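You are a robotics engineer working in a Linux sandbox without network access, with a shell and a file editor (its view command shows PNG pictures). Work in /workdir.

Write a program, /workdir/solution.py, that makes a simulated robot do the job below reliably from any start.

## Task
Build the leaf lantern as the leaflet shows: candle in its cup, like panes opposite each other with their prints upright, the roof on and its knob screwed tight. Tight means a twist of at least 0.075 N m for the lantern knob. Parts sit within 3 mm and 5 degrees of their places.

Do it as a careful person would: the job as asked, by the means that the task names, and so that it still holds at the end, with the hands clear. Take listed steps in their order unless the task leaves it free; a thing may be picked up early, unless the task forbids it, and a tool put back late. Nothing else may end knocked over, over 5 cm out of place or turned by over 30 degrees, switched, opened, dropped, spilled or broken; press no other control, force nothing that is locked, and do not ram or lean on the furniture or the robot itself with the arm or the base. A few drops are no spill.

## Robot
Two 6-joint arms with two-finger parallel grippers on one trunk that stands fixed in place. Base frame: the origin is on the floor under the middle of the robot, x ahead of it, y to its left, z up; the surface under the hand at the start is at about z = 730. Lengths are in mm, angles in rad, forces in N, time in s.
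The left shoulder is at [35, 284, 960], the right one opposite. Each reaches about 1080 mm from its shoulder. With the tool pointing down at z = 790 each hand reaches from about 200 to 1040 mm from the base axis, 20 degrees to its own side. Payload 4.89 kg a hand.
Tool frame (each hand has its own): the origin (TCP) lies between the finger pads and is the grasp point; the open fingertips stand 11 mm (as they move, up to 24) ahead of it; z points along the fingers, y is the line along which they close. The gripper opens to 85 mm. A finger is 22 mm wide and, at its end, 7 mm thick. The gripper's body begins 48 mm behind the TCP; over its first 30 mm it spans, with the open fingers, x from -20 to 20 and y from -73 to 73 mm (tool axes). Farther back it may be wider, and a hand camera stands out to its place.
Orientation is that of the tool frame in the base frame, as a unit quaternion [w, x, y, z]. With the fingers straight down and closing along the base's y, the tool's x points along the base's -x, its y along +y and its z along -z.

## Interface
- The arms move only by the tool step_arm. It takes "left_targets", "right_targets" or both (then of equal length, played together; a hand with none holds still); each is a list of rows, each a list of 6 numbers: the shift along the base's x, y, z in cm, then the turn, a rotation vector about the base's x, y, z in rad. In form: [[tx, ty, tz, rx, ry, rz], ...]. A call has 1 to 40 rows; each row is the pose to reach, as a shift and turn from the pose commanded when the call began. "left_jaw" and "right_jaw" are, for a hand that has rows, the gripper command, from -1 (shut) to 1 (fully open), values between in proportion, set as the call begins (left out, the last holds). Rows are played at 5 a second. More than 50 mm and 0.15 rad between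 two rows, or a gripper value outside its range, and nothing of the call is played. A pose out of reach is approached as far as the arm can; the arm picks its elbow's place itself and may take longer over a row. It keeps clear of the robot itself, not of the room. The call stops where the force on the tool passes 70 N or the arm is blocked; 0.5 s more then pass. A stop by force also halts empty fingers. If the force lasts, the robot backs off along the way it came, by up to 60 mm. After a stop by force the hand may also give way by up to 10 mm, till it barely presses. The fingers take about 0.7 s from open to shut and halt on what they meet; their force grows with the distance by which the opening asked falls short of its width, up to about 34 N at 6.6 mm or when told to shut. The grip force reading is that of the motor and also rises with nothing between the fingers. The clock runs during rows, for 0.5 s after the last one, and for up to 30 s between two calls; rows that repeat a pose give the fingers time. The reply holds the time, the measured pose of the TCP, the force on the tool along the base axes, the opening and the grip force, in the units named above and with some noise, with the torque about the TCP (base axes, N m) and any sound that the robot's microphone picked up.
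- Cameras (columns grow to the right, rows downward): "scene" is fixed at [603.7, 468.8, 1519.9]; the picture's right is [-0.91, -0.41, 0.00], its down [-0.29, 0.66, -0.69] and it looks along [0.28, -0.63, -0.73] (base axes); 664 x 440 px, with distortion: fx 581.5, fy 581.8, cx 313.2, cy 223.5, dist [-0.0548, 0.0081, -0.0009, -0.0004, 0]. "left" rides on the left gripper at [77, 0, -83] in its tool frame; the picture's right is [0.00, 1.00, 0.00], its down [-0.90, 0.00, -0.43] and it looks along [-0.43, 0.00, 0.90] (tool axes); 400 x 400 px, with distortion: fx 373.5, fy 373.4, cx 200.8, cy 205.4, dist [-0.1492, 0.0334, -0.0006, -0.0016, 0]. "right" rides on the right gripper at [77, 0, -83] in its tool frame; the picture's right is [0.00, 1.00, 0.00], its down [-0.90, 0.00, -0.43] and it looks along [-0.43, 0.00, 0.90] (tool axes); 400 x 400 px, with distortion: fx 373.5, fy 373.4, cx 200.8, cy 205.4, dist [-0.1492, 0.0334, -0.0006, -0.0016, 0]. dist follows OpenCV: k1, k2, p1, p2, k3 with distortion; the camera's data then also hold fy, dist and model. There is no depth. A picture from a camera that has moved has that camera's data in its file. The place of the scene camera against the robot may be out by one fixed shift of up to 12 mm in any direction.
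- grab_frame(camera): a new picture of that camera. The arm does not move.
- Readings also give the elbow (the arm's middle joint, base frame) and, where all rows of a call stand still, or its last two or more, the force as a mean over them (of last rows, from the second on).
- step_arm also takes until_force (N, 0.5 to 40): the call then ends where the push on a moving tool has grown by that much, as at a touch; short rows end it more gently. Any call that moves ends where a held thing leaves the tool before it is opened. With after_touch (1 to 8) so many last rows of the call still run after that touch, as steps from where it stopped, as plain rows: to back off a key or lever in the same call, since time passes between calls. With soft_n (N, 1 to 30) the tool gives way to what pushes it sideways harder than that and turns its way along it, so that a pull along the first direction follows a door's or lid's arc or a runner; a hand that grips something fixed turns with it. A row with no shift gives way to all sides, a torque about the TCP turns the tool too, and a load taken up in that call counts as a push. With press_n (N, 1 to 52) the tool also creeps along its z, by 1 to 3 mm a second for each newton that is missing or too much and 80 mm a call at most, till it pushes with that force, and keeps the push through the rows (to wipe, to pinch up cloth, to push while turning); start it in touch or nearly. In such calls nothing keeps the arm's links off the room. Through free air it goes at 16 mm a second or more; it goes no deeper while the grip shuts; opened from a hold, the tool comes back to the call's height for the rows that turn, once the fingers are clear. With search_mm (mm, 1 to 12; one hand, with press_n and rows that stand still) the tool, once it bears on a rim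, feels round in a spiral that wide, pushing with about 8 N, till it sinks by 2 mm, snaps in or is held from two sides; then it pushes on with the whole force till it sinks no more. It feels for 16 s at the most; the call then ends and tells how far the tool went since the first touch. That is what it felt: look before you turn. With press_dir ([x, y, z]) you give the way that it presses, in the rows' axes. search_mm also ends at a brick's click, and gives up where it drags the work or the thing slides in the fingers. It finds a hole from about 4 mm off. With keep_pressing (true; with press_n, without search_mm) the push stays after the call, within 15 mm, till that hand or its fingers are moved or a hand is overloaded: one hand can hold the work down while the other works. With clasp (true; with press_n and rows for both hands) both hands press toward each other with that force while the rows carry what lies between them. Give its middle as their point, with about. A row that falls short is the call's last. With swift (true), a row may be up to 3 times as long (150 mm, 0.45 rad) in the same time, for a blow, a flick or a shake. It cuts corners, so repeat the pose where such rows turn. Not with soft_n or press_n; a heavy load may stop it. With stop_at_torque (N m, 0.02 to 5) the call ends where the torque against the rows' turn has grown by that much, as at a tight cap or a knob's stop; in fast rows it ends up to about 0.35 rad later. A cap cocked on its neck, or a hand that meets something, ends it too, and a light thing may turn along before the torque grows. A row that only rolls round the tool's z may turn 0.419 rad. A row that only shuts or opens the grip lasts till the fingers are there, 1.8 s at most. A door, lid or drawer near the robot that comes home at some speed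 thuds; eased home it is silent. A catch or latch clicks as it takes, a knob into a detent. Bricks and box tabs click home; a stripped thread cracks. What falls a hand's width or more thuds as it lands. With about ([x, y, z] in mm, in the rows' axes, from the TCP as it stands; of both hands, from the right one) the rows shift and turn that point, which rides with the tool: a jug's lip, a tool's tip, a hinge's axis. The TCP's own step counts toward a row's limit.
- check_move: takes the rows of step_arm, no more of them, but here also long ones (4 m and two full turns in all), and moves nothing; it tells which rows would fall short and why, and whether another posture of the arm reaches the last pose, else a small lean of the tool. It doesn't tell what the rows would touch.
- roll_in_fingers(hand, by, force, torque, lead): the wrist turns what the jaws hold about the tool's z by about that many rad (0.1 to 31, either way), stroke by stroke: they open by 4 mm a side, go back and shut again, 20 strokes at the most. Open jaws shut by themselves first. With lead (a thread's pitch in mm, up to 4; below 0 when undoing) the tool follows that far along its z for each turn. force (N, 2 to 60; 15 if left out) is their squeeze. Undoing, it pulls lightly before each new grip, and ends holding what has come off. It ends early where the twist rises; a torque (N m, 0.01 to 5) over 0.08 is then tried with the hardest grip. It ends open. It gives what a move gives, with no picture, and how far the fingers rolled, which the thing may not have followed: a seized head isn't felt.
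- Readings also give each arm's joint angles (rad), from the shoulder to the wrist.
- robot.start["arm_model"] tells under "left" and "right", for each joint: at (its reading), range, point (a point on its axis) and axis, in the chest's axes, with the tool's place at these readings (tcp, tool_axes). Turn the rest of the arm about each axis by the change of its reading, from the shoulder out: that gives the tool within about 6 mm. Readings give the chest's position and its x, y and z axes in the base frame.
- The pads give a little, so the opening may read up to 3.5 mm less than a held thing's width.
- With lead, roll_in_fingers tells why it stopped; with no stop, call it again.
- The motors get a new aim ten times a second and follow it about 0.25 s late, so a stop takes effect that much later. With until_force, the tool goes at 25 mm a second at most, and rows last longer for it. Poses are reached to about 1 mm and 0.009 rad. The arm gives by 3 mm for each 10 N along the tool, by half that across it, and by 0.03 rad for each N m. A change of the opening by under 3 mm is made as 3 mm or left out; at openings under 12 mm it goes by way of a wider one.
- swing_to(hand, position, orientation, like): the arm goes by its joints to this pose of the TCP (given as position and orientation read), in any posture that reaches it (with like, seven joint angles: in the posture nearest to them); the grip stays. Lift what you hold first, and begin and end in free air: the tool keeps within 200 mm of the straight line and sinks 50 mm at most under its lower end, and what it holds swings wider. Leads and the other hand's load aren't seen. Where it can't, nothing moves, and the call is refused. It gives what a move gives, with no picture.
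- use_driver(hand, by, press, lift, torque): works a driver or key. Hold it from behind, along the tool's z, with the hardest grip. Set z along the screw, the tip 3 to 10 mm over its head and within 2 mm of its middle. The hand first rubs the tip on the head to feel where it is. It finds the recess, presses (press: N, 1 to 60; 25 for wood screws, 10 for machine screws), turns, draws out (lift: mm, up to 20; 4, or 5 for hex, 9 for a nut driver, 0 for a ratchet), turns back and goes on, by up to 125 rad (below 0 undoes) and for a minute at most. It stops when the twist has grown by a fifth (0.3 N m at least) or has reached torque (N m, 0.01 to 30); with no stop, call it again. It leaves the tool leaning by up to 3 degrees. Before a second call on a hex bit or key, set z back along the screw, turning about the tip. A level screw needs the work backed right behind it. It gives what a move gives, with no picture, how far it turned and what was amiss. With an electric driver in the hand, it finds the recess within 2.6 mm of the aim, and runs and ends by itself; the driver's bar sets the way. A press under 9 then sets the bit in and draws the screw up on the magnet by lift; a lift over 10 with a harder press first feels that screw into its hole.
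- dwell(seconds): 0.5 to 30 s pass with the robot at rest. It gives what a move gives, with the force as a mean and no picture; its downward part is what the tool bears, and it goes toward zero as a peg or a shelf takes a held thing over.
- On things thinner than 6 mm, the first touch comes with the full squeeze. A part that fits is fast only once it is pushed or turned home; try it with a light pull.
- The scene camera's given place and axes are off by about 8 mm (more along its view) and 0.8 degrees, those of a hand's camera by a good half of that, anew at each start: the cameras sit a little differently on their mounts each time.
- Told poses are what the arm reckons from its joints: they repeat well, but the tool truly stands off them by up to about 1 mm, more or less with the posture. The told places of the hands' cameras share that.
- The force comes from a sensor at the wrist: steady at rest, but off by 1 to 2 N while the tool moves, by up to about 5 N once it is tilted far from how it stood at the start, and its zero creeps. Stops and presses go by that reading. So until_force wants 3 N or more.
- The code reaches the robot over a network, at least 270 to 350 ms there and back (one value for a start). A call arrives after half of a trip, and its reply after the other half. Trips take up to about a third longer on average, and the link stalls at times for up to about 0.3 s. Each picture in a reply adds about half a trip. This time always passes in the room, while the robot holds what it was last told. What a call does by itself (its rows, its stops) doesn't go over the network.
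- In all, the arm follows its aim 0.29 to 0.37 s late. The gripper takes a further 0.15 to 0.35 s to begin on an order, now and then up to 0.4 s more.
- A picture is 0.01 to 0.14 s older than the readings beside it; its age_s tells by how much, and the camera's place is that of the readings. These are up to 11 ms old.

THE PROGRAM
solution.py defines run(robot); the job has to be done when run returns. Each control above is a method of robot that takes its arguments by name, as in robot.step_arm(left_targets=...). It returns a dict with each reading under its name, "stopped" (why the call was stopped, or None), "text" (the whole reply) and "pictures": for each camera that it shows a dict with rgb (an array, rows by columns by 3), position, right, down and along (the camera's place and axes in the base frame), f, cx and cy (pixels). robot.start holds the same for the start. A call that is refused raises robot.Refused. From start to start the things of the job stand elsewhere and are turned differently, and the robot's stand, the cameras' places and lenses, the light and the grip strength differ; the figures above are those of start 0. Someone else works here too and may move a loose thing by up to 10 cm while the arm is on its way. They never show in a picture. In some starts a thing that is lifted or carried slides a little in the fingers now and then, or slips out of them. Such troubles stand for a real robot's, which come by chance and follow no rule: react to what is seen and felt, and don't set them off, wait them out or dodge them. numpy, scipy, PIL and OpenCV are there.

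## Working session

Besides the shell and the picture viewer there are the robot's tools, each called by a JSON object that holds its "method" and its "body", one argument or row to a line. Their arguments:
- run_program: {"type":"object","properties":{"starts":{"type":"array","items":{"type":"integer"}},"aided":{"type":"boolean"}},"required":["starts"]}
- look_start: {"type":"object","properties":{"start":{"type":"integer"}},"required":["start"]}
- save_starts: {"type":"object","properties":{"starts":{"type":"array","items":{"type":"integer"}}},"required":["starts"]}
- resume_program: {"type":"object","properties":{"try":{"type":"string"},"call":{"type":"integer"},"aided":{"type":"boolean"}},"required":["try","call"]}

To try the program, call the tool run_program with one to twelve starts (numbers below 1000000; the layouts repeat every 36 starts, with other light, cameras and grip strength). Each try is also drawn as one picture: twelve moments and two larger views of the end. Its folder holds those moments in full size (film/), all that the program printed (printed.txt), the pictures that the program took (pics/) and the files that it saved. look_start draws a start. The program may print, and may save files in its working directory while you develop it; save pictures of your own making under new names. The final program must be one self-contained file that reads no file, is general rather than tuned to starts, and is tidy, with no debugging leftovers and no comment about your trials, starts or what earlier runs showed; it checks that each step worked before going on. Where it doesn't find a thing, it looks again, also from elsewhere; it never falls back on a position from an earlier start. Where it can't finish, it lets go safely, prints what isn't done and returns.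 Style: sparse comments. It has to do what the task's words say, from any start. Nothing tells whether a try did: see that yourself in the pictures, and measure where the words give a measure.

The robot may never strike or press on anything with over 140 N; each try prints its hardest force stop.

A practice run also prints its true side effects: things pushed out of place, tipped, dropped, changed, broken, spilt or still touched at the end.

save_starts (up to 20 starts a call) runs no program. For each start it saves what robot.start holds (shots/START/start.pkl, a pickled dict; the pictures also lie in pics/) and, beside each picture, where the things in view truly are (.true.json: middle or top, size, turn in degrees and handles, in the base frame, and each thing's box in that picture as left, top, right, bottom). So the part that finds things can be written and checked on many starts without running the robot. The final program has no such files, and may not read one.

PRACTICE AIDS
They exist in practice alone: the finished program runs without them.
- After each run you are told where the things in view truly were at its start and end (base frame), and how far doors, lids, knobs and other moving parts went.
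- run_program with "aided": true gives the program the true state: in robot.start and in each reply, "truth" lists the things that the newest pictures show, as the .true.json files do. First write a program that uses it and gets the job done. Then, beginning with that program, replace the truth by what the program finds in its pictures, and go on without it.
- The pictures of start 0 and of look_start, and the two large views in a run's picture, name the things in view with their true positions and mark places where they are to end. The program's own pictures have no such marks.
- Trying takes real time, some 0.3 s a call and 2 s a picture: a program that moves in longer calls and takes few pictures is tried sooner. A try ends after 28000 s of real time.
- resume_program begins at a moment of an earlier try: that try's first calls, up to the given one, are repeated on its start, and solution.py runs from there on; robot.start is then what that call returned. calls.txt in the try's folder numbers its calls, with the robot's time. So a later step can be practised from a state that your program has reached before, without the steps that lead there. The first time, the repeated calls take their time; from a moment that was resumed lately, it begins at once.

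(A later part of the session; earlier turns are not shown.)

{"method": "run_program", "body": {
  "starts": [1,2,3,4,8,9,11,13,16,21,27,33],
  "aided": true
}}

```text
start 1: the program ran to its end; ended at 78 s after 42 calls; force stops 0; side effects: none; picture: runs/012_start1/film.png
truly, at the start (base frame, mm): lantern cup middle [877.0, 3.0, 751.0], turned -90.0 degrees; battery candle middle [877.0, -75.0, 772.0], turned -90.0 degrees; grooved post middle [752.0, -210.0, 796.0], turned -90.0 degrees; grooved post middle [752.0, -270.0, 796.0], turned -90.0 degrees; grooved post middle [812.0, -210.0, 796.0], turned -90.0 degrees; grooved post middle [812.0, -270.0, 796.0], turned -90.0 degrees; fern pane middle [738.0, 110.0, 785.0], turned -90.0 degrees; fern pane middle [902.0, 110.0, 785.0], turned -90.0 degrees; berry pane middle [790.0, 110.0, 785.0], turned -90.0 degrees; berry pane middle [846.0, 110.0, 785.0], turned -90.0 degrees; lantern roof middle [852.0, -390.0, 772.0], turned -90.0 degrees; lantern knob middle [877.0, -143.0, 755.0], turned -90.0 degrees; slate lantern base middle [742.0, -75.0, 757.0], turned -90.0 degrees
truly, at the end (base frame, mm): lantern cup middle [877.0, 3.0, 751.0], turned -90.0 degrees; battery candle middle [877.0, -75.0, 772.0], turned -90.0 degrees; grooved post middle [752.0, -210.0, 796.0], turned -90.0 degrees; grooved post middle [752.0, -270.0, 796.0], turned -90.0 degrees; grooved post middle [812.0, -210.0, 796.0], turned -90.0 degrees; grooved post middle [812.0, -270.0, 796.0], turned -90.0 degrees; fern pane middle [738.0, 110.0, 785.0], turned -90.0 degrees; fern pane middle [902.0, 110.0, 785.0], turned -90.0 degrees; berry pane middle [790.0, 110.0, 785.0], turned -90.0 degrees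; berry pane middle [846.0, 110.0, 785.0], turned -90.0 degrees; lantern roof middle [852.0, -390.0, 772.0], turned -90.0 degrees; lantern knob middle [877.0, -143.0, 755.0], turned -90.0 degrees; lantern board middle [812.0, -75.0, 744.0], turned -90.0 degrees; lantern leaflet middle [1084.0, -62.0, 863.0], turned -90.0 degrees; slate lantern base middle [742.0, -75.0, 757.0], turned -90.0 degrees; swag leaflet middle [1289.0, -75.0, 863.0], turned -90.0 degrees
right_cal0 [709. -75. 995.] 0 0 136 None [-0.  -0.1  0.6] -0.11 -0.0
right_cal1 [742. -74. 906.] -70 0 138 None [ 0.2  0.3 -0. ] 0.36 -0.25
right_cal2 [776. -63. 885.] 20 -15 40 None [ 0.2 -0.1  0. ] -0.25 0.41
right_cal3 [742. -76. 906.] 105 0 139 None [-0.5  0.2  0.3] -0.05 -0.34
right_cal4 [ 670. -101.  921.] 20 22 304 None [ 0.3 -0.6 -0.1] 0.25 0.08
cup [865.  -3. 894.] 25 6 29 None [-0.2  0.3 -0.3] 0.09 -0.05
candle [883. -72. 896.] 25 0 14 None [-0.2  0.2  0.3] 0.07 0.25
knob [ 877. -143.  895.] 30 0 44 None [ 0.  -0.3  0.1] -0.34 0.08
posts [ 802. -240.  928.] 0 0 132 None [ 1.1  0.4 -0.1] 0.11 -0.11
roof [ 849. -390.  904.] 0 0 114 None [-0.4 -0.4 -0.1] 0.11 0.0
left_cal0 [709. -75. 995.] 0 0 59 None [-0.   0.3 -0.2] 0.0 -0.0
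left_cal1 [742. -76. 906.] 70 0 61 None [0.9 0.3 0.5] 0.05 -0.03
left_cal2 [759. -81. 885.] -20 -6 23 None [-1.  -0.3  0. ] 0.17 0.06
left_cal3 [742. -74. 906.] -105 0 62 None [ 0.   0.2 -0.2] -0.11 -0.14
left_cal4 [670. -49. 921.] -20 22 221 None [ 0.3 -0.   0.1] -0.06 0.35
panes [814. 110. 974.] 0 0 68 None [-0.3  0.4 -0.3] 0.0 -0.23
pane0 [738.  86. 897.] -90 0 149 None [ 0.5 -0.4  0.3] -0.0 -0.24
pane3 [902. 105. 901.] -90 15 29 None [-0.1 -0.4 -0.1] -0.07 0.37

start 2: the program ran to its end; ended at 77 s after 42 calls; force stops 0; side effects: none; picture: runs/012_start2/film.png
truly, at the start (base frame, mm): lantern cup middle [877.0, 153.0, 751.0], turned -90.0 degrees; battery candle middle [877.0, 75.0, 772.0], turned -90.0 degrees; grooved post middle [752.0, -60.0, 796.0], turned -90.0 degrees; grooved post middle [752.0, -120.0, 796.0], turned -90.0 degrees; grooved post middle [812.0, -60.0, 796.0], turned -90.0 degrees; grooved post middle [812.0, -120.0, 796.0], turned -90.0 degrees; fern pane middle [738.0, 260.0, 785.0], turned -90.0 degrees; fern pane middle [902.0, 260.0, 785.0], turned -90.0 degrees; berry pane middle [790.0, 260.0, 785.0], turned -90.0 degrees; berry pane middle [846.0, 260.0, 785.0], turned -90.0 degrees; lantern roof middle [852.0, -240.0, 772.0], turned -90.0 degrees; lantern knob middle [877.0, 7.0, 755.0], turned -90.0 degrees; slate lantern base middle [742.0, 75.0, 757.0], turned -90.0 degrees; lantern board middle [812.0, 75.0, 744.0], turned -90.0 degrees
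truly, at the end (base frame, mm): lantern cup middle [877.0, 153.0, 751.0], turned -90.0 degrees; battery candle middle [877.0, 75.0, 772.0], turned -90.0 degrees; grooved post middle [752.0, -60.0, 796.0], turned -90.0 degrees; grooved post middle [752.0, -120.0, 796.0], turned -90.0 degrees; grooved post middle [812.0, -60.0, 796.0], turned -90.0 degrees; grooved post middle [812.0, -120.0, 796.0], turned -90.0 degrees; fern pane middle [738.0, 260.0, 785.0], turned -90.0 degrees; fern pane middle [902.0, 260.0, 785.0], turned -90.0 degrees; berry pane middle [790.0, 260.0, 785.0], turned -90.0 degrees; berry pane middle [846.0, 260.0, 785.0], turned -90.0 degrees; lantern roof middle [852.0, -240.0, 772.0], turned -90.0 degrees; lantern knob middle [877.0, 7.0, 755.0], turned -90.0 degrees; lantern board middle [812.0, 75.0, 744.0], turned -90.0 degrees; lantern leaflet middle [1093.0, 89.0, 863.0], turned -90.0 degrees; slate lantern base middle [742.0, 75.0, 757.0], turned -90.0 degrees; swag leaflet middle [1289.0, 75.0, 863.0], turned -90.0 degrees
right_cal0 [709.  75. 995.] 0 0 59 None [ 0.1 -0.3 -0.1] 0.0 -0.0
right_cal1 [742.  76. 906.] -70 0 61 None [-0.   0.7 -0.5] -0.05 0.09
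right_cal2 [759.  81. 885.] 20 -6 22 None [-0.2 -0.9  0.6] -0.03 -0.09
right_cal3 [742.  74. 906.] 105 0 62 None [ 0.3  0.3 -0.3] 0.11 -0.14
right_cal4 [670.  49. 921.] 20 22 221 None [0.  0.2 0.7] -0.03 0.38
cup [840. 136. 888.] 25 18 28 None [-0.  -0.1 -0.4] -0.13 -0.14
candle [861.  68. 895.] 25 12 22 None [-0.2 -0.2 -0.2] -0.02 -0.11
knob [865.   0. 894.] 30 6 26 None [0.2 0.2 0.2] -0.06 0.17
posts [802. -90. 928.] 0 0 85 None [-0.4 -0.2 -0.2] 0.34 -0.11
roof [ 849. -240.  904.] 0 0 94 None [ 0.4  0.1 -0.3] -0.11 -0.11
left_cal0 [709.  75. 995.] 0 0 135 None [-0.  -0.4  0.3] 0.0 -0.0
left_cal1 [742.  74. 906.] 70 0 138 None [ 0.2  0.7 -0.2] -0.2 -0.35
left_cal2 [776.  63. 885.] -20 -15 39 None [-0.3  0.  -0.3] 0.16 0.32
left_cal3 [742.  76. 906.] -105 0 138 None [-0.3 -0.1  0.1] 0.21 -0.22
left_cal4 [670. 101. 921.] -20 22 304 None [ 0.2 -0.2  0.6] -0.27 0.1
panes [814. 260. 974.] 0 0 110 None [-0.5  0.4 -0.6] -0.11 0.34
pane0 [738. 236. 897.] -90 0 201 None [ 0.9 -0.2 -0. ] 0.32 -0.08
pane3 [902. 255. 901.] -90 15 59 None [-0.5  0.4 -0. ] -0.32 -0.21

start 3: the program ran to its end; ended at 76 s after 42 calls; force stops 0; side effects: none; picture: runs/012_start3/film.png
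truly, at the start (base frame, mm): lantern cup middle [877.0, 103.0, 751.0], turned -90.0 degrees; battery candle middle [877.0, 25.0, 772.0], turned -90.0 degrees; grooved post middle [752.0, -110.0, 796.0], turned -90.0 degrees; grooved post middle [752.0, -170.0, 796.0], turned -90.0 degrees; grooved post middle [812.0, -110.0, 796.0], turned -90.0 degrees; grooved post middle [812.0, -170.0, 796.0], turned -90.0 degrees; fern pane middle [738.0, 210.0, 785.0], turned -90.0 degrees; fern pane middle [902.0, 210.0, 785.0], turned -90.0 degrees; berry pane middle [790.0, 210.0, 785.0], turned -90.0 degrees; berry pane middle [846.0, 210.0, 785.0], turned -90.0 degrees; lantern roof middle [852.0, -290.0, 772.0], turned -90.0 degrees; lantern knob middle [877.0, -43.0, 755.0], turned -90.0 degrees; slate lantern base middle [742.0, 25.0, 757.0], turned -90.0 degrees; lantern board middle [812.0, 25.0, 744.0], turned -90.0 degrees
truly, at the end (base frame, mm): lantern cup middle [877.0, 103.0, 751.0], turned -90.0 degrees; battery candle middle [877.0, 25.0, 772.0], turned -90.0 degrees; grooved post middle [752.0, -110.0, 796.0], turned -90.0 degrees; grooved post middle [752.0, -170.0, 796.0], turned -90.0 degrees; grooved post middle [812.0, -110.0, 796.0], turned -90.0 degrees; grooved post middle [812.0, -170.0, 796.0], turned -90.0 degrees; fern pane middle [738.0, 210.0, 785.0], turned -90.0 degrees; fern pane middle [902.0, 210.0, 785.0], turned -90.0 degrees; berry pane middle [790.0, 210.0, 785.0], turned -90.0 degrees; berry pane middle [846.0, 210.0, 785.0], turned -90.0 degrees; lantern roof middle [852.0, -290.0, 772.0], turned -90.0 degrees; lantern knob middle [877.0, -43.0, 755.0], turned -90.0 degrees; lantern board middle [812.0, 25.0, 744.0],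 turned -90.0 degrees; lantern leaflet middle [1093.0, 39.0, 863.0], turned -90.0 degrees; slate lantern base middle [742.0, 25.0, 757.0], turned -90.0 degrees; swag leaflet middle [1289.0, 25.0, 863.0], turned -90.0 degrees
right_cal0 [709.  25. 995.] 0 0 87 None [ 0.5  0.1 -0.1] 0.11 -0.11
right_cal1 [742.  26. 906.] -70 0 89 None [-0.  -0.1  0.6] 0.36 -0.04
right_cal2 [770.  35. 885.] 20 -12 11 None [-0.5 -0.1 -0.5] -0.19 0.2
right_cal3 [742.  24. 906.] 105 0 90 None [ 0.3  0.1 -0. ] 0.11 -0.34
right_cal4 [670.  -1. 921.] 20 22 251 None [0.3 0.  0.8] -0.24 0.27
cup [852.  91. 892.] 25 12 18 None [-0.4 -0.1 -0.8] 0.07 -0.27
candle [867.  20. 896.] 25 9 28 None [-0.1  0.   0.2] 0.14 0.05
knob [871. -46. 895.] 30 3 28 None [ 0.4 -0.2  0.3] -0.09 0.25
posts [ 802. -140.  928.] 0 0 103 None [-0.6 -0.1 -0.1] 0.0 -0.23
roof [ 849. -290.  904.] 0 0 104 None [ 0.2 -0.5 -0.3] 0.0 0.11
left_cal0 [709.  25. 995.] 0 0 113 None [-0.2  0.   0.1] 0.0 -0.0
left_cal1 [742.  24. 906.] 70 0 115 None [ 0.2  0.1 -0. ] 0.21 0.23
left_cal2 [776.  13. 885.] -20 -15 17 None [-0.3  0.3 -0.1] -0.21 -0.28
left_cal3 [742.  26. 906.] -105 0 115 None [ 0.4 -0.4  0.2] -0.11 -0.14
left_cal4 [670.  51. 921.] -20 22 279 None [ 0.  -0.1 -0. ] 0.14 0.27
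panes [814. 210. 974.] 0 0 99 None [-1.   0.3 -0.5] -0.11 -0.11
pane0 [738. 186. 897.] -90 0 187 None [ 1.1 -0.   0.1] -0.0 0.08
pane3 [902. 205. 901.] -90 15 52 None [-0.8 -0.1  0.5] 0.32 -0.21

start 4: the program ran to its end; ended at 78 s after 42 calls; force stops 0; side effects: none; picture: runs/012_start4/film.png
truly, at the start (base frame, mm): lantern cup middle [877.0, 53.0, 751.0], turned -90.0 degrees; battery candle middle [877.0, -25.0, 772.0], turned -90.0 degrees; grooved post middle [752.0, -160.0, 796.0], turned -90.0 degrees; grooved post middle [752.0, -220.0, 796.0], turned -90.0 degrees; grooved post middle [812.0, -160.0, 796.0], turned -90.0 degrees; grooved post middle [812.0, -220.0, 796.0], turned -90.0 degrees; fern pane middle [738.0, 160.0, 785.0], turned -90.0 degrees; fern pane middle [902.0, 160.0, 785.0], turned -90.0 degrees; berry pane middle [790.0, 160.0, 785.0], turned -90.0 degrees; berry pane middle [846.0, 160.0, 785.0], turned -90.0 degrees; lantern roof middle [852.0, -340.0, 772.0], turned -90.0 degrees; lantern knob middle [877.0, -93.0, 755.0], turned -90.0 degrees; slate lantern base middle [742.0, -25.0, 757.0], turned -90.0 degrees; lantern board middle [812.0, -25.0, 744.0], turned -90.0 degrees
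truly, at the end (base frame, mm): lantern cup middle [877.0, 53.0, 751.0], turned -90.0 degrees; battery candle middle [877.0, -25.0, 772.0], turned -90.0 degrees; grooved post middle [752.0, -160.0, 796.0], turned -90.0 degrees; grooved post middle [752.0, -220.0, 796.0], turned -90.0 degrees; grooved post middle [812.0, -160.0, 796.0], turned -90.0 degrees; grooved post middle [812.0, -220.0, 796.0], turned -90.0 degrees; fern pane middle [738.0, 160.0, 785.0], turned -90.0 degrees; fern pane middle [902.0, 160.0, 785.0], turned -90.0 degrees; berry pane middle [790.0, 160.0, 785.0], turned -90.0 degrees; berry pane middle [846.0, 160.0, 785.0], turned -90.0 degrees; lantern roof middle [852.0, -340.0, 772.0], turned -90.0 degrees; lantern knob middle [877.0, -93.0, 755.0], turned -90.0 degrees; lantern board middle [812.0, -25.0, 744.0], turned -90.0 degrees; lantern leaflet middle [1093.0, -11.0, 863.0], turned -90.0 degrees; slate lantern base middle [742.0, -25.0, 757.0], turned -90.0 degrees; swag leaflet middle [1289.0, -25.0, 863.0], turned -90.0 degrees
right_cal0 [709. -25. 995.] 0 0 113 None [-0.   0.   0.1] 0.0 -0.0
right_cal1 [742. -24. 906.] -70 0 115 None [ 0.7 -0.3 -0.2] -0.05 0.1
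right_cal2 [776. -13. 885.] 20 -15 17 None [-0.5 -0.4  0.5] 0.04 -0.21
right_cal3 [742. -26. 906.] 105 0 115 None [ 0.2  0.9 -0.1] -0.46 0.12
right_cal4 [670. -51. 921.] 20 22 279 None [ 0.1 -0.5 -0.1] 0.31 0.25
cup [858.  44. 893.] 25 9 25 None [-0.1  0.5 -0.5] 0.04 -0.15
candle [878. -25. 896.] 25 3 13 None [ 0.3 -1.1  0.6] 0.07 -0.05
knob [877. -93. 895.] 30 0 27 None [ 0.   0.5 -0.3] -0.09 0.0
posts [ 802. -190.  928.] 0 0 119 None [-0.2 -0.2  0.3] -0.0 0.23
roof [ 849. -340.  904.] 0 0 111 None [ 0.1  0.5 -0. ] 0.11 -0.34
left_cal0 [709. -25. 995.] 0 0 87 None [-0.2 -0.1 -0.3] 0.0 -0.0
left_cal1 [742. -26. 906.] 70 0 89 None [-0.1  0.8  0.2] -0.11 -0.06
left_cal2 [770. -35. 885.] -20 -12 11 None [-0.5 -0.1  0.5] 0.01 0.29
left_cal3 [742. -24. 906.] -105 0 90 None [ 0.4 -0.9 -0.3] 0.46 -0.29
left_cal4 [670.   1. 921.] -20 22 251 None [0.4 0.4 0.4] -0.35 0.29
panes [814. 160. 974.] 0 0 85 None [-0.3  0.2 -0.7] 0.11 0.0
pane0 [738. 136. 897.] -90 0 169 None [-0.2 -0.5  1.1] -0.16 -0.41
pane3 [902. 155. 901.] -90 15 42 None [ 0.   0.7 -0.9] -0.18 0.11

start 8: the program ran to its end; ended at 75 s after 42 calls; force stops 0; side effects: none; picture: runs/012_start8/film.png
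truly, at the start (base frame, mm): lantern cup middle [927.0, 103.0, 751.0], turned -90.0 degrees; battery candle middle [927.0, 25.0, 772.0], turned -90.0 degrees; grooved post middle [802.0, -110.0, 796.0], turned -90.0 degrees; grooved post middle [802.0, -170.0, 796.0], turned -90.0 degrees; grooved post middle [862.0, -110.0, 796.0], turned -90.0 degrees; grooved post middle [862.0, -170.0, 796.0], turned -90.0 degrees; fern pane middle [788.0, 210.0, 785.0], turned -90.0 degrees; fern pane middle [952.0, 210.0, 785.0], turned -90.0 degrees; berry pane middle [840.0, 210.0, 785.0], turned -90.0 degrees; berry pane middle [896.0, 210.0, 785.0], turned -90.0 degrees; lantern roof middle [902.0, -290.0, 772.0], turned -90.0 degrees; lantern knob middle [927.0, -43.0, 755.0], turned -90.0 degrees
truly, at the end (base frame, mm): lantern cup middle [927.0, 103.0, 751.0], turned -90.0 degrees; battery candle middle [927.0, 25.0, 772.0], turned -90.0 degrees; grooved post middle [802.0, -110.0, 796.0], turned -90.0 degrees; grooved post middle [802.0, -170.0, 796.0], turned -90.0 degrees; grooved post middle [862.0, -110.0, 796.0], turned -90.0 degrees; grooved post middle [862.0, -170.0, 796.0], turned -90.0 degrees; fern pane middle [788.0, 210.0, 785.0], turned -90.0 degrees; fern pane middle [952.0, 210.0, 785.0], turned -90.0 degrees; berry pane middle [840.0, 210.0, 785.0], turned -90.0 degrees; berry pane middle [896.0, 210.0, 785.0], turned -90.0 degrees; lantern roof middle [902.0, -290.0, 772.0], turned -90.0 degrees; lantern knob middle [927.0, -43.0, 755.0], turned -90.0 degrees; lantern board middle [862.0, 25.0, 744.0], turned -90.0 degrees; lantern leaflet middle [1143.0, 39.0, 863.0], turned -90.0 degrees; slate lantern base middle [792.0, 25.0, 757.0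], turned -90.0 degrees; swag leaflet middle [1339.0, 25.0, 863.0], turned -90.0 degrees
right_cal0 [759.  25. 995.] 0 0 48 None [ 0.3 -0.1  0.9] 0.0 0.11
right_cal1 [792.  26. 906.] -70 0 48 None [-0.  -0.3 -0.4] -0.05 -0.07
right_cal2 [803.  29. 886.] 20 -3 28 None [ 0.  -0.2 -0.2] -0.07 -0.05
right_cal3 [792.  24. 906.] 105 0 48 None [0.3 0.6 0.8] 0.11 -0.16
right_cal4 [720.  -1. 921.] 20 22 211 None [-0.1 -0.6  0.3] 0.2 0.26
cup [890.  86. 888.] 25 18 15 None [-0.4  0.7 -0.8] -0.09 -0.2
candle [906.  15. 894.] 25 15 22 None [ 0.4 -0.9  0.2] -0.09 0.14
knob [909. -53. 893.] 30 9 23 None [0.1 0.5 0.1] 0.01 0.18
posts [ 852. -140.  928.] 0 0 58 None [-0.5  0.1  0.3] -0.11 -0.23
roof [ 899. -290.  904.] 0 0 56 None [ 0.   0.3 -0.7] 0.0 -0.23
left_cal0 [759.  25. 995.] 0 0 72 None [-0.2 -0.3  0.5] -0.34 0.11
left_cal1 [792.  24. 906.] 70 0 72 None [ 0.2 -0.1 -0.5] 0.05 -0.09
left_cal2 [814.  17. 885.] -20 -9 13 None [-0.2  0.1 -0.1] 0.37 0.17
left_cal3 [792.  26. 906.] -105 0 73 None [0.5 0.  0.3] -0.2 -0.3
left_cal4 [720.  51. 921.] -20 22 237 None [ 0. -0. -0.] -0.17 0.35
panes [864. 210. 974.] 0 0 53 None [-0.3  0.4  0.1] 0.11 -0.23
pane0 [788. 186. 897.] -90 0 140 None [-0.3 -0.5  0.3] 0.16 0.0
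pane3 [952. 216. 901.] -90 24 12 None [ 0.2  0.7 -0.2] -0.1 0.08

start 9: the program ran to its end; ended at 78 s after 42 calls; force stops 0; side effects: none; picture: runs/012_start9/film.png
truly, at the start (base frame, mm): lantern cup middle [877.0, 153.0, 751.0], turned -90.0 degrees; battery candle middle [877.0, 75.0, 772.0], turned -90.0 degrees; grooved post middle [752.0, -60.0, 796.0], turned -90.0 degrees; grooved post middle [752.0, -120.0, 796.0], turned -90.0 degrees; grooved post middle [812.0, -60.0, 796.0], turned -90.0 degrees; grooved post middle [812.0, -120.0, 796.0], turned -90.0 degrees; fern pane middle [738.0, 260.0, 785.0], turned -90.0 degrees; fern pane middle [902.0, 260.0, 785.0], turned -90.0 degrees; berry pane middle [790.0, 260.0, 785.0], turned -90.0 degrees; berry pane middle [846.0, 260.0, 785.0], turned -90.0 degrees; lantern roof middle [852.0, -240.0, 772.0], turned -90.0 degrees; lantern knob middle [877.0, 7.0, 755.0], turned -90.0 degrees; slate lantern base middle [742.0, 75.0, 757.0], turned -90.0 degrees
truly, at the end (base frame, mm): lantern cup middle [877.0, 153.0, 751.0], turned -90.0 degrees; battery candle middle [877.0, 75.0, 772.0], turned -90.0 degrees; grooved post middle [752.0, -60.0, 796.0], turned -90.0 degrees; grooved post middle [752.0, -120.0, 796.0], turned -90.0 degrees; grooved post middle [812.0, -60.0, 796.0], turned -90.0 degrees; grooved post middle [812.0, -120.0, 796.0], turned -90.0 degrees; fern pane middle [738.0, 260.0, 785.0], turned -90.0 degrees; fern pane middle [902.0, 260.0, 785.0], turned -90.0 degrees; berry pane middle [790.0, 260.0, 785.0], turned -90.0 degrees; berry pane middle [846.0, 260.0, 785.0], turned -90.0 degrees; lantern roof middle [852.0, -240.0, 772.0],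 turned -90.0 degrees; lantern knob middle [877.0, 7.0, 755.0], turned -90.0 degrees; lantern board middle [812.0, 75.0, 744.0], turned -90.0 degrees; lantern leaflet middle [1093.0, 89.0, 863.0], turned -90.0 degrees; slate lantern base middle [742.0, 75.0, 757.0], turned -90.0 degrees; swag leaflet middle [1289.0, 75.0, 863.0], turned -90.0 degrees
right_cal0 [709.  75. 995.] 0 0 60 None [-0.1 -0.2  0.5] -0.11 -0.11
right_cal1 [742.  76. 906.] -70 0 61 None [ 0.2 -0.3 -0.4] 0.52 0.29
right_cal2 [759.  81. 885.] 20 -6 23 None [-0.  -0.1  0.5] -0.18 -0.03
right_cal3 [742.  74. 906.] 105 0 62 None [-0.3  0.6 -0.1] -0.3 0.18
right_cal4 [670.  49. 921.] 20 22 221 None [ 0.  -0.3  0.1] 0.4 0.12
cup [840. 136. 888.] 25 18 28 None [-0.5  0.1 -0.6] -0.1 -0.44
candle [861.  68. 895.] 25 12 22 None [0.3 0.  0.2] -0.27 0.43
knob [865.   0. 894.] 30 6 27 None [-0.1 -0.3  0.5] 0.07 -0.21
posts [802. -90. 928.] 0 0 85 None [ 0.5  0.4 -0.6] 0.0 -0.0
roof [ 849. -240.  904.] 0 0 95 None [-0.1 -0.2  0.4] 0.0 -0.0
left_cal0 [709.  75. 995.] 0 0 136 None [0.2 0.1 0.5] 0.46 -0.0
left_cal1 [742.  74. 906.] 70 0 138 None [-0.  -0.   0.6] -0.2 0.0
left_cal2 [776.  63. 885.] -20 -15 40 None [ 0.   0.1 -0.4] 0.14 -0.05
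left_cal3 [742.  76. 906.] -105 0 138 None [-0.4 -0.3  0.3] 0.05 -0.11
left_cal4 [670. 101. 921.] -20 22 304 None [-0.1  0.3 -0.6] 0.05 0.25
panes [814. 260. 974.] 0 0 111 None [0.2 0.3 0.7] -0.11 -0.34
pane0 [738. 236. 897.] -90 0 201 None [ 0.3 -1.1 -0.3] 0.08 -0.08
pane3 [902. 255. 901.] -90 15 59 None [-0.5  1.3 -0.4] -0.0 0.11

start 11: the program ran to its end; ended at 78 s after 42 calls; force stops 0; side effects: none; picture: runs/012_start11/film.png
truly, at the start (base frame, mm): lantern cup middle [927.0, 153.0, 751.0], turned -90.0 degrees; battery candle middle [927.0, 75.0, 772.0], turned -90.0 degrees; grooved post middle [802.0, -60.0, 796.0], turned -90.0 degrees; grooved post middle [802.0, -120.0, 796.0], turned -90.0 degrees; grooved post middle [862.0, -60.0, 796.0], turned -90.0 degrees; grooved post middle [862.0, -120.0, 796.0], turned -90.0 degrees; fern pane middle [788.0, 260.0, 785.0], turned -90.0 degrees; fern pane middle [952.0, 260.0, 785.0], turned -90.0 degrees; berry pane middle [840.0, 260.0, 785.0], turned -90.0 degrees; berry pane middle [896.0, 260.0, 785.0], turned -90.0 degrees; lantern roof middle [902.0, -240.0, 772.0], turned -90.0 degrees; lantern knob middle [927.0, 7.0, 755.0], turned -90.0 degrees; slate lantern base middle [792.0, 75.0, 757.0], turned -90.0 degrees; lantern board middle [862.0, 75.0, 744.0], turned -90.0 degrees
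truly, at the end (base frame, mm): lantern cup middle [927.0, 153.0, 751.0], turned -90.0 degrees; battery candle middle [927.0, 75.0, 772.0], turned -90.0 degrees; grooved post middle [802.0, -60.0, 796.0], turned -90.0 degrees; grooved post middle [802.0, -120.0, 796.0], turned -90.0 degrees; grooved post middle [862.0, -60.0, 796.0], turned -90.0 degrees; grooved post middle [862.0, -120.0, 796.0], turned -90.0 degrees; fern pane middle [788.0, 260.0, 785.0], turned -90.0 degrees; fern pane middle [952.0, 260.0, 785.0], turned -90.0 degrees; berry pane middle [840.0, 260.0, 785.0], turned -90.0 degrees; berry pane middle [896.0, 260.0, 785.0], turned -90.0 degrees; lantern roof middle [902.0, -240.0, 772.0], turned -90.0 degrees; lantern knob middle [927.0, 7.0, 755.0], turned -90.0 degrees; lantern board middle [862.0, 75.0, 744.0], turned -90.0 degrees; lantern leaflet middle [1143.0, 89.0, 863.0], turned -90.0 degrees; slate lantern base middle [792.0, 75.0, 757.0], turned -90.0 degrees; swag leaflet middle [1339.0, 75.0, 863.0], turned -90.0 degrees
right_cal0 [759.  75. 995.] 0 0 22 None [ 0.2  0.1 -0.3] 0.0 -0.0
right_cal1 [792.  76. 906.] -70 0 21 None [-0.  -0.1  0.3] -0.05 0.23
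right_cal2 [797.  77. 887.] 20 0 21 None [-0.6  0.1  0.2] 0.04 0.02
right_cal3 [792.  74. 906.] 105 0 22 None [ 0.3 -0.3 -0.1] -0.05 -0.18
right_cal4 [720.  49. 921.] 20 22 182 None [0.3 0.1 0.1] 0.18 0.02
cup [878. 130. 885.] 25 24 23 None [-0.1  0.2 -0.3] -0.19 0.01
candle [901.  63. 892.] 25 18 16 None [ 0.1 -0.3 -0.3] 0.29 -0.03
knob [903.  -7. 892.] 30 12 23 None [ 0.   0.4 -0.3] -0.06 -0.0
posts [852. -90. 928.] 0 0 40 None [ 0.2 -0.7  0.6] 0.0 0.23
roof [ 899. -240.  904.] 0 0 47 None [-0.4  0.7 -0. ] 0.0 -0.23
left_cal0 [759.  75. 995.] 0 0 94 None [0.2 0.  0.5] 0.0 -0.0
left_cal1 [792.  74. 906.] 70 0 94 None [-0.8 -0.   0.1] 0.05 -0.09
left_cal2 [820.  65. 885.] -20 -12 15 None [ 0.5  0.4 -0.5] 0.21 0.13
left_cal3 [792.  76. 906.] -105 0 95 None [ 0.3 -0.1  0.6] 0.05 0.07
left_cal4 [720. 101. 921.] -20 22 261 None [-0.8 -0.5 -0.3] -0.15 -0.25
panes [864. 260. 974.] 0 0 64 None [ 0.6  0.5 -0.2] -0.11 0.23
pane0 [788. 236. 897.] -90 0 154 None [-0.4  0.1  0.3] -0.0 -0.24
pane3 [952. 255. 901.] -90 15 10 None [ 0.2  0.3 -0.3] -0.2 -0.05

start 13: the program ran to its end; ended at 83 s after 42 calls; force stops 0; side effects: none; picture: runs/012_start13/film.png
truly, at the start (base frame, mm): lantern cup middle [927.0, 103.0, 751.0], turned -90.0 degrees; battery candle middle [927.0, 25.0, 772.0], turned -90.0 degrees; grooved post middle [802.0, -110.0, 796.0], turned -90.0 degrees; grooved post middle [802.0, -170.0, 796.0], turned -90.0 degrees; grooved post middle [862.0, -110.0, 796.0], turned -90.0 degrees; grooved post middle [862.0, -170.0, 796.0], turned -90.0 degrees; fern pane middle [788.0, 210.0, 785.0], turned -90.0 degrees; fern pane middle [952.0, 210.0, 785.0], turned -90.0 degrees; berry pane middle [840.0, 210.0, 785.0], turned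 -90.0 degrees; berry pane middle [896.0, 210.0, 785.0], turned -90.0 degrees; lantern roof middle [902.0, -290.0, 772.0], turned -90.0 degrees; lantern knob middle [927.0, -43.0, 755.0], turned -90.0 degrees
truly, at the end (base frame, mm): lantern cup middle [927.0, 103.0, 751.0], turned -90.0 degrees; battery candle middle [927.0, 25.0, 772.0], turned -90.0 degrees; grooved post middle [802.0, -110.0, 796.0], turned -90.0 degrees; grooved post middle [802.0, -170.0, 796.0], turned -90.0 degrees; grooved post middle [862.0, -110.0, 796.0], turned -90.0 degrees; grooved post middle [862.0, -170.0, 796.0], turned -90.0 degrees; fern pane middle [788.0, 210.0, 785.0], turned -90.0 degrees; fern pane middle [952.0, 210.0, 785.0], turned -90.0 degrees; berry pane middle [840.0, 210.0, 785.0], turned -90.0 degrees; berry pane middle [896.0, 210.0, 785.0], turned -90.0 degrees; lantern roof middle [902.0, -290.0, 772.0], turned -90.0 degrees; lantern knob middle [927.0, -43.0, 755.0], turned -90.0 degrees; lantern board middle [862.0, 25.0, 744.0], turned -90.0 degrees; lantern leaflet middle [1143.0, 39.0, 863.0], turned -90.0 degrees; slate lantern base middle [792.0, 25.0, 757.0], turned -90.0 degrees; swag leaflet middle [1339.0, 25.0, 863.0], turned -90.0 degrees
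right_cal0 [759.  25. 995.] 0 0 48 None [ 0.2 -0.1  0.6] 0.0 -0.0
right_cal1 [792.  26. 906.] -70 0 47 None [ 0.5 -0.3 -0. ] 0.11 0.1
right_cal2 [803.  29. 886.] 20 -3 27 None [ 0.   0.3 -0.2] -0.32 -0.29
right_cal3 [792.  24. 906.] 105 0 48 None [-0.2  0.1  0.2] 0.11 0.21
right_cal4 [720.  -1. 921.] 20 22 211 None [-0.6 -0.5  0.3] 0.07 0.02
cup [890.  86. 888.] 25 18 15 None [ 0.3  0.2 -0.4] 0.16 -0.05
candle [906.  15. 894.] 25 15 22 None [ 0.5 -0.2 -0. ] 0.04 -0.06
knob [909. -53. 893.] 30 9 23 None [-0.3  0.2 -0.1] -0.01 0.23
posts [ 852. -140.  928.] 0 0 58 None [-0.1  0.  -0. ] -0.11 -0.34
roof [ 899. -290.  904.] 0 0 55 None [ 0.1 -0.3 -0.2] -0.11 -0.0
left_cal0 [759.  25. 995.] 0 0 72 None [0.1 0.  0.2] 0.0 -0.0
left_cal1 [792.  24. 906.] 70 0 72 None [-0.  -0.2  0.4] 0.05 -0.32
left_cal2 [814.  17. 885.] -20 -9 12 None [-0.4  0.3 -0.2] -0.12 0.32
left_cal3 [792.  26. 906.] -105 0 72 None [ 0.4  0.  -0. ] 0.05 0.02
left_cal4 [720.  51. 921.] -20 22 237 None [-0.1  0.3  0.4] -0.22 0.17
panes [864. 210. 974.] 0 0 53 None [ 0.1 -0.1 -0.7] -0.11 -0.23
pane0 [788. 186. 897.] -90 0 140 None [ 0.2 -0.2  0.3] 0.32 -0.24
pane3 [952. 216. 901.] -90 24 12 None [-0.5 -0.  -0.3] 0.13 0.08

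start 16: the program ran to its end; ended at 80 s after 42 calls; force stops 0; side effects: none; picture: runs/012_start16/film.png
truly, at the start (base frame, mm): lantern cup middle [927.0, 153.0, 751.0], turned -90.0 degrees; battery candle middle [927.0, 75.0, 772.0], turned -90.0 degrees; grooved post middle [802.0, -60.0, 796.0], turned -90.0 degrees; grooved post middle [802.0, -120.0, 796.0], turned -90.0 degrees; grooved post middle [862.0, -60.0, 796.0], turned -90.0 degrees; grooved post middle [862.0, -120.0, 796.0], turned -90.0 degrees; fern pane middle [788.0, 260.0, 785.0], turned -90.0 degrees; fern pane middle [952.0, 260.0, 785.0], turned -90.0 degrees; berry pane middle [840.0, 260.0, 785.0], turned -90.0 degrees; berry pane middle [896.0, 260.0, 785.0], turned -90.0 degrees; lantern roof middle [902.0, -240.0, 772.0], turned -90.0 degrees; lantern knob middle [927.0, 7.0, 755.0], turned -90.0 degrees; slate lantern base middle [792.0, 75.0, 757.0], turned -90.0 degrees; lantern board middle [862.0, 75.0, 744.0], turned -90.0 degrees
truly, at the end (base frame, mm): lantern cup middle [927.0, 153.0, 751.0], turned -90.0 degrees; battery candle middle [927.0, 75.0, 772.0], turned -90.0 degrees; grooved post middle [802.0, -60.0, 796.0], turned -90.0 degrees; grooved post middle [802.0, -120.0, 796.0], turned -90.0 degrees; grooved post middle [862.0, -60.0, 796.0], turned -90.0 degrees; grooved post middle [862.0, -120.0, 796.0], turned -90.0 degrees; fern pane middle [788.0, 260.0, 785.0], turned -90.0 degrees; fern pane middle [952.0, 260.0, 785.0], turned -90.0 degrees; berry pane middle [840.0, 260.0, 785.0], turned -90.0 degrees; berry pane middle [896.0, 260.0, 785.0], turned -90.0 degrees; lantern roof middle [902.0, -240.0, 772.0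], turned -90.0 degrees; lantern knob middle [927.0, 7.0, 755.0], turned -90.0 degrees; lantern board middle [862.0, 75.0, 744.0], turned -90.0 degrees; lantern leaflet middle [1143.0, 89.0, 863.0], turned -90.0 degrees; slate lantern base middle [792.0, 75.0, 757.0], turned -90.0 degrees; swag leaflet middle [1339.0, 75.0, 863.0], turned -90.0 degrees
right_cal0 [759.  75. 995.] 0 0 21 None [-0.2 -0.1  0.4] 0.0 -0.0
right_cal1 [792.  76. 906.] -70 0 21 None [ 0.4 -0.4  0.4] -0.05 -0.03
right_cal2 [797.  77. 887.] 20 0 20 None [-0.   0.4  0. ] 0.04 0.15
right_cal3 [792.  74. 906.] 105 0 22 None [ 0.2 -0.1  0.2] -0.21 0.23
right_cal4 [720.  49. 921.] 20 22 182 None [-0.4  0.3  0.1] 0.26 -0.14
cup [878. 130. 885.] 25 24 23 None [ 0.1 -0.5  0. ] -0.17 -0.32
candle [901.  63. 892.] 25 18 16 None [ 0.3  0.5 -0.8] -0.07 0.29
knob [903.  -7. 892.] 30 12 22 None [-0.4 -0.1 -0.2] -0.06 -0.14
posts [852. -90. 928.] 0 0 40 None [ 0.2 -0.4  1. ] 0.46 0.23
roof [ 899. -240.  904.] 0 0 47 None [ 0.1  0.3 -0.4] 0.11 -0.11
left_cal0 [759.  75. 995.] 0 0 94 None [ 0.5 -0.5 -0.4] 0.11 0.11
left_cal1 [792.  74. 906.] 70 0 94 None [-0.1  0.1  0.2] -0.11 -0.07
left_cal2 [820.  65. 885.] -20 -12 15 None [-0.1 -0.1  0.3] -0.16 -0.03
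left_cal3 [792.  76. 906.] -105 0 95 None [ 0.3  0.  -0.2] 0.3 0.2
left_cal4 [720. 101. 921.] -20 22 261 None [-0.2  0.2  0.6] -0.12 -0.15
panes [864. 260. 974.] 0 0 64 None [ 0.5  0.7 -0.3] -0.11 0.11
pane0 [788. 236. 897.] -90 0 154 None [-0.7 -0.5 -0.4] 0.4 -0.0
pane3 [952. 259. 901.] -90 18 12 None [ 0.4  0.2 -0.1] -0.12 -0.19

start 21: the program ran to its end; ended at 81 s after 42 calls; force stops 0; side effects: none; picture: runs/012_start21/film.png
truly, at the start (base frame, mm): lantern cup middle [877.0, 103.0, 751.0], turned -90.0 degrees; battery candle middle [877.0, 25.0, 772.0], turned -90.0 degrees; grooved post middle [752.0, -110.0, 796.0], turned -90.0 degrees; grooved post middle [752.0, -170.0, 796.0], turned -90.0 degrees; grooved post middle [812.0, -110.0, 796.0], turned -90.0 degrees; grooved post middle [812.0, -170.0, 796.0], turned -90.0 degrees; fern pane middle [738.0, 210.0, 785.0], turned -90.0 degrees; fern pane middle [902.0, 210.0, 785.0], turned -90.0 degrees; berry pane middle [790.0, 210.0, 785.0], turned -90.0 degrees; berry pane middle [846.0, 210.0, 785.0], turned -90.0 degrees; lantern roof middle [852.0, -290.0, 772.0], turned -90.0 degrees; lantern knob middle [877.0, -43.0, 755.0], turned -90.0 degrees; bud posy middle [752.0, 708.0, 806.0], turned -90.0 degrees; slate lantern base middle [742.0, 25.0, 757.0], turned -90.0 degrees
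truly, at the end (base frame, mm): lantern cup middle [877.0, 103.0, 751.0], turned -90.0 degrees; battery candle middle [877.0, 25.0, 772.0], turned -90.0 degrees; grooved post middle [752.0, -110.0, 796.0], turned -90.0 degrees; grooved post middle [752.0, -170.0, 796.0], turned -90.0 degrees; grooved post middle [812.0, -110.0, 796.0], turned -90.0 degrees; grooved post middle [812.0, -170.0, 796.0], turned -90.0 degrees; fern pane middle [738.0, 210.0, 785.0], turned -90.0 degrees; fern pane middle [902.0, 210.0, 785.0], turned -90.0 degrees; berry pane middle [790.0, 210.0, 785.0], turned -90.0 degrees; berry pane middle [846.0, 210.0, 785.0], turned -90.0 degrees; lantern roof middle [852.0, -290.0, 772.0], turned -90.0 degrees; lantern knob middle [877.0, -43.0, 755.0], turned -90.0 degrees; lantern board middle [812.0, 25.0, 744.0], turned -90.0 degrees; lantern leaflet middle [1093.0, 39.0, 863.0], turned -90.0 degrees; slate lantern base middle [742.0, 25.0, 757.0], turned -90.0 degrees; swag leaflet middle [1289.0, 25.0, 863.0], turned -90.0 degrees
right_cal0 [709.  25. 995.] 0 0 87 None [0.5 0.  0.1] -0.11 -0.0
right_cal1 [742.  26. 906.] -70 0 89 None [-0.5  0.4  0.4] 0.52 0.1
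right_cal2 [770.  35. 885.] 20 -12 11 None [-0.3 -0.4  0. ] -0.45 -0.08
right_cal3 [742.  24. 906.] 105 0 90 None [ 0.3 -0.1 -0.6] -0.05 -0.07
right_cal4 [670.  -1. 921.] 20 22 251 None [0.6 0.1 0.3] -0.07 0.34
cup [852.  91. 892.] 25 12 18 None [-0.5  0.1 -0.2] 0.06 -0.41
candle [867.  20. 896.] 25 9 28 None [ 0.  -0.2  0.2] 0.06 0.01
knob [871. -46. 895.] 30 3 28 None [ 0.2  0.1 -0.2] -0.09 0.2
posts [ 802. -140.  928.] 0 0 103 None [-0.3  0.1 -0.1] 0.0 -0.11
roof [ 849. -290.  904.] 0 0 104 None [ 0.2  0.  -0. ] 0.0 -0.11
left_cal0 [709.  25. 995.] 0 0 112 None [-0.3  0.4  0.2] 0.0 -0.0
left_cal1 [742.  24. 906.] 70 0 115 None [ 0.4 -0.   0.2] -0.11 -0.09
left_cal2 [776.  13. 885.] -20 -15 17 None [-0.1  0.  -0.3] 0.27 -0.03
left_cal3 [742.  26. 906.] -105 0 115 None [ 0.6  0.4 -0. ] -0.27 0.32
left_cal4 [670.  51. 921.] -20 22 279 None [-0.3  0.1  0.6] 0.07 -0.35
panes [814. 210. 974.] 0 0 99 None [-0.3  0.2 -0.5] 0.34 0.11
pane0 [738. 186. 897.] -90 0 187 None [ 0.4 -0.8  0.3] -0.32 0.08
pane3 [902. 205. 901.] -90 15 52 None [-0.6  0.5 -0.4] 0.0 -0.37

start 27: the program ran to its end; ended at 81 s after 42 calls; force stops 0; side effects: none; picture: runs/012_start27/film.png
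truly, at the start (base frame, mm): lantern cup middle [877.0, 103.0, 751.0], turned -90.0 degrees; battery candle middle [877.0, 25.0, 772.0], turned -90.0 degrees; grooved post middle [752.0, -110.0, 796.0], turned -90.0 degrees; grooved post middle [752.0, -170.0, 796.0], turned -90.0 degrees; grooved post middle [812.0, -110.0, 796.0], turned -90.0 degrees; grooved post middle [812.0, -170.0, 796.0], turned -90.0 degrees; fern pane middle [738.0, 210.0, 785.0], turned -90.0 degrees; fern pane middle [902.0, 210.0, 785.0], turned -90.0 degrees; berry pane middle [790.0, 210.0, 785.0], turned -90.0 degrees; berry pane middle [846.0, 210.0, 785.0], turned -90.0 degrees; lantern roof middle [852.0, -290.0, 772.0], turned -90.0 degrees; lantern knob middle [877.0, -43.0, 755.0], turned -90.0 degrees; slate lantern base middle [742.0, 25.0, 757.0], turned -90.0 degrees
truly, at the end (base frame, mm): lantern cup middle [877.0, 103.0, 751.0], turned -90.0 degrees; battery candle middle [877.0, 25.0, 772.0], turned -90.0 degrees; grooved post middle [752.0, -110.0, 796.0], turned -90.0 degrees; grooved post middle [752.0, -170.0, 796.0], turned -90.0 degrees; grooved post middle [812.0, -110.0, 796.0], turned -90.0 degrees; grooved post middle [812.0, -170.0, 796.0], turned -90.0 degrees; fern pane middle [738.0, 210.0, 785.0], turned -90.0 degrees; fern pane middle [902.0, 210.0, 785.0], turned -90.0 degrees; berry pane middle [790.0, 210.0, 785.0], turned -90.0 degrees; berry pane middle [846.0, 210.0, 785.0], turned -90.0 degrees; lantern roof middle [852.0, -290.0, 772.0], turned -90.0 degrees; lantern knob middle [877.0, -43.0, 755.0], turned -90.0 degrees; lantern board middle [812.0, 25.0, 744.0], turned -90.0 degrees; lantern leaflet middle [1093.0, 39.0, 863.0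], turned -90.0 degrees; slate lantern base middle [742.0, 25.0, 757.0], turned -90.0 degrees; swag leaflet middle [1289.0, 25.0, 863.0], turned -90.0 degrees
right_cal0 [709.  25. 995.] 0 0 87 None [-0.4  0.1  0.4] 0.0 0.23
right_cal1 [742.  26. 906.] -70 0 89 None [ 0.3  0.1 -0. ] -0.05 0.13
right_cal2 [770.  35. 885.] 20 -12 11 None [-0.1  0.   0. ] 0.22 -0.17
right_cal3 [742.  24. 906.] 105 0 90 None [ 0.4 -0.1  0.2] -0.3 0.12
right_cal4 [670.  -1. 921.] 20 22 251 None [-0.3  0.3 -0.4] 0.14 -0.03
cup [852.  91. 892.] 25 12 18 None [ 0.2 -0.3 -0.2] 0.14 0.12
candle [867.  20. 896.] 25 9 28 None [-0.4 -0.3  0.5] 0.04 -0.04
knob [871. -46. 895.] 30 3 28 None [ 0.4  0.4 -0. ] -0.32 -0.19
posts [ 802. -140.  928.] 0 0 103 None [-0.4  0.1 -0.6] -0.11 0.23
roof [ 849. -290.  904.] 0 0 104 None [ 0.4 -0.4  0.5] 0.0 -0.34
left_cal0 [709.  25. 995.] 0 0 112 None [-0.2  0.2  0. ] 0.0 -0.0
left_cal1 [742.  24. 906.] 70 0 115 None [-0.2 -0.3 -0.1] -0.11 -0.25
left_cal2 [776.  13. 885.] -20 -15 17 None [0.  0.2 0.4] 0.19 0.14
left_cal3 [742.  26. 906.] -105 0 115 None [ 0.4 -0.3 -0.4] 0.21 -0.18
left_cal4 [670.  51. 921.] -20 22 279 None [-0.7  0.4  0.4] -0.13 0.2
panes [814. 210. 974.] 0 0 99 None [ 0.1  0.  -0.2] 0.34 0.11
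pane0 [738. 186. 897.] -90 0 187 None [ 0.1 -0.1 -0. ] -0.16 -0.0
pane3 [902. 205. 901.] -90 15 52 None [ 0.1 -0.2  0.1] -0.31 -0.13

start 33: the program ran to its end; ended at 80 s after 42 calls; force stops 0; side effects: none; picture: runs/012_start33/film.png
truly, at the start (base frame, mm): lantern cup middle [877.0, 103.0, 751.0], turned -90.0 degrees; battery candle middle [877.0, 25.0, 772.0], turned -90.0 degrees; grooved post middle [752.0, -110.0, 796.0], turned -90.0 degrees; grooved post middle [752.0, -170.0, 796.0], turned -90.0 degrees; grooved post middle [812.0, -110.0, 796.0], turned -90.0 degrees; grooved post middle [812.0, -170.0, 796.0], turned -90.0 degrees; fern pane middle [738.0, 210.0, 785.0], turned -90.0 degrees; fern pane middle [902.0, 210.0, 785.0], turned -90.0 degrees; berry pane middle [790.0, 210.0, 785.0], turned -90.0 degrees; berry pane middle [846.0, 210.0, 785.0], turned -90.0 degrees; lantern roof middle [852.0, -290.0, 772.0], turned -90.0 degrees; lantern knob middle [877.0, -43.0, 755.0], turned -90.0 degrees; slate lantern base middle [742.0, 25.0, 757.0], turned -90.0 degrees
truly, at the end (base frame, mm): lantern cup middle [877.0, 103.0, 751.0], turned -90.0 degrees; battery candle middle [877.0, 25.0, 772.0], turned -90.0 degrees; grooved post middle [752.0, -110.0, 796.0], turned -90.0 degrees; grooved post middle [752.0, -170.0, 796.0], turned -90.0 degrees; grooved post middle [812.0, -110.0, 796.0], turned -90.0 degrees; grooved post middle [812.0, -170.0, 796.0], turned -90.0 degrees; fern pane middle [738.0, 210.0, 785.0], turned -90.0 degrees; fern pane middle [902.0, 210.0, 785.0], turned -90.0 degrees; berry pane middle [790.0, 210.0, 785.0], turned -90.0 degrees; berry pane middle [846.0, 210.0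, 785.0], turned -90.0 degrees; lantern roof middle [852.0, -290.0, 772.0], turned -90.0 degrees; lantern knob middle [877.0, -43.0, 755.0], turned -90.0 degrees; lantern board middle [812.0, 25.0, 744.0], turned -90.0 degrees; lantern leaflet middle [1093.0, 39.0, 863.0], turned -90.0 degrees; slate lantern base middle [742.0, 25.0, 757.0], turned -90.0 degrees; swag leaflet middle [1289.0, 25.0, 863.0], turned -90.0 degrees
right_cal0 [709.  25. 995.] 0 0 87 None [ 0.1  0.8 -0.2] 0.0 -0.11
right_cal1 [742.  26. 906.] -70 0 89 None [-0.   0.   0.2] -0.05 0.23
right_cal2 [770.  35. 885.] 20 -12 11 None [-0.4 -0.3 -0.3] 0.12 0.05
right_cal3 [742.  24. 906.] 105 0 90 None [ 0.7 -0.4  0.4] -0.05 0.14
right_cal4 [670.  -1. 921.] 20 22 251 None [ 0.3  0.6 -0.1] -0.15 -0.08
cup [852.  91. 892.] 25 12 18 None [-1.  -0.7 -0.2] 0.3 -0.07
candle [867.  20. 896.] 25 9 29 None [0.8 0.7 0.3] -0.3 0.23
knob [871. -46. 895.] 30 3 28 None [-0.6 -0.6  0.1] 0.15 -0.19
posts [ 802. -140.  928.] 0 0 104 None [-0.2  0.1 -0.8] -0.11 -0.23
roof [ 849. -290.  904.] 0 0 104 None [0.4 0.2 0.3] -0.11 0.23
left_cal0 [709.  25. 995.] 0 0 113 None [-0.2  0.1 -0.3] 0.0 -0.11
left_cal1 [742.  24. 906.] 70 0 115 None [ 0.3  0.2 -0. ] 0.05 0.36
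left_cal2 [776.  13. 885.] -20 -15 17 None [-0.6  0.   0.5] 0.14 -0.27
left_cal3 [742.  26. 906.] -105 0 115 None [ 0.3  0.4 -0.2] -0.2 0.3
left_cal4 [670.  51. 921.] -20 22 279 None [ 0.  -0.2  0.1] 0.12 -0.07
panes [814. 210. 974.] 0 0 99 None [-0.4  0.3 -0.2] -0.11 -0.23
pane0 [738. 186. 897.] -90 0 187 None [ 0.9 -0.6 -0. ] 0.16 0.24
pane3 [902. 205. 901.] -90 15 52 None [-0.6  0.2 -0.3] -0.06 -0.06
```

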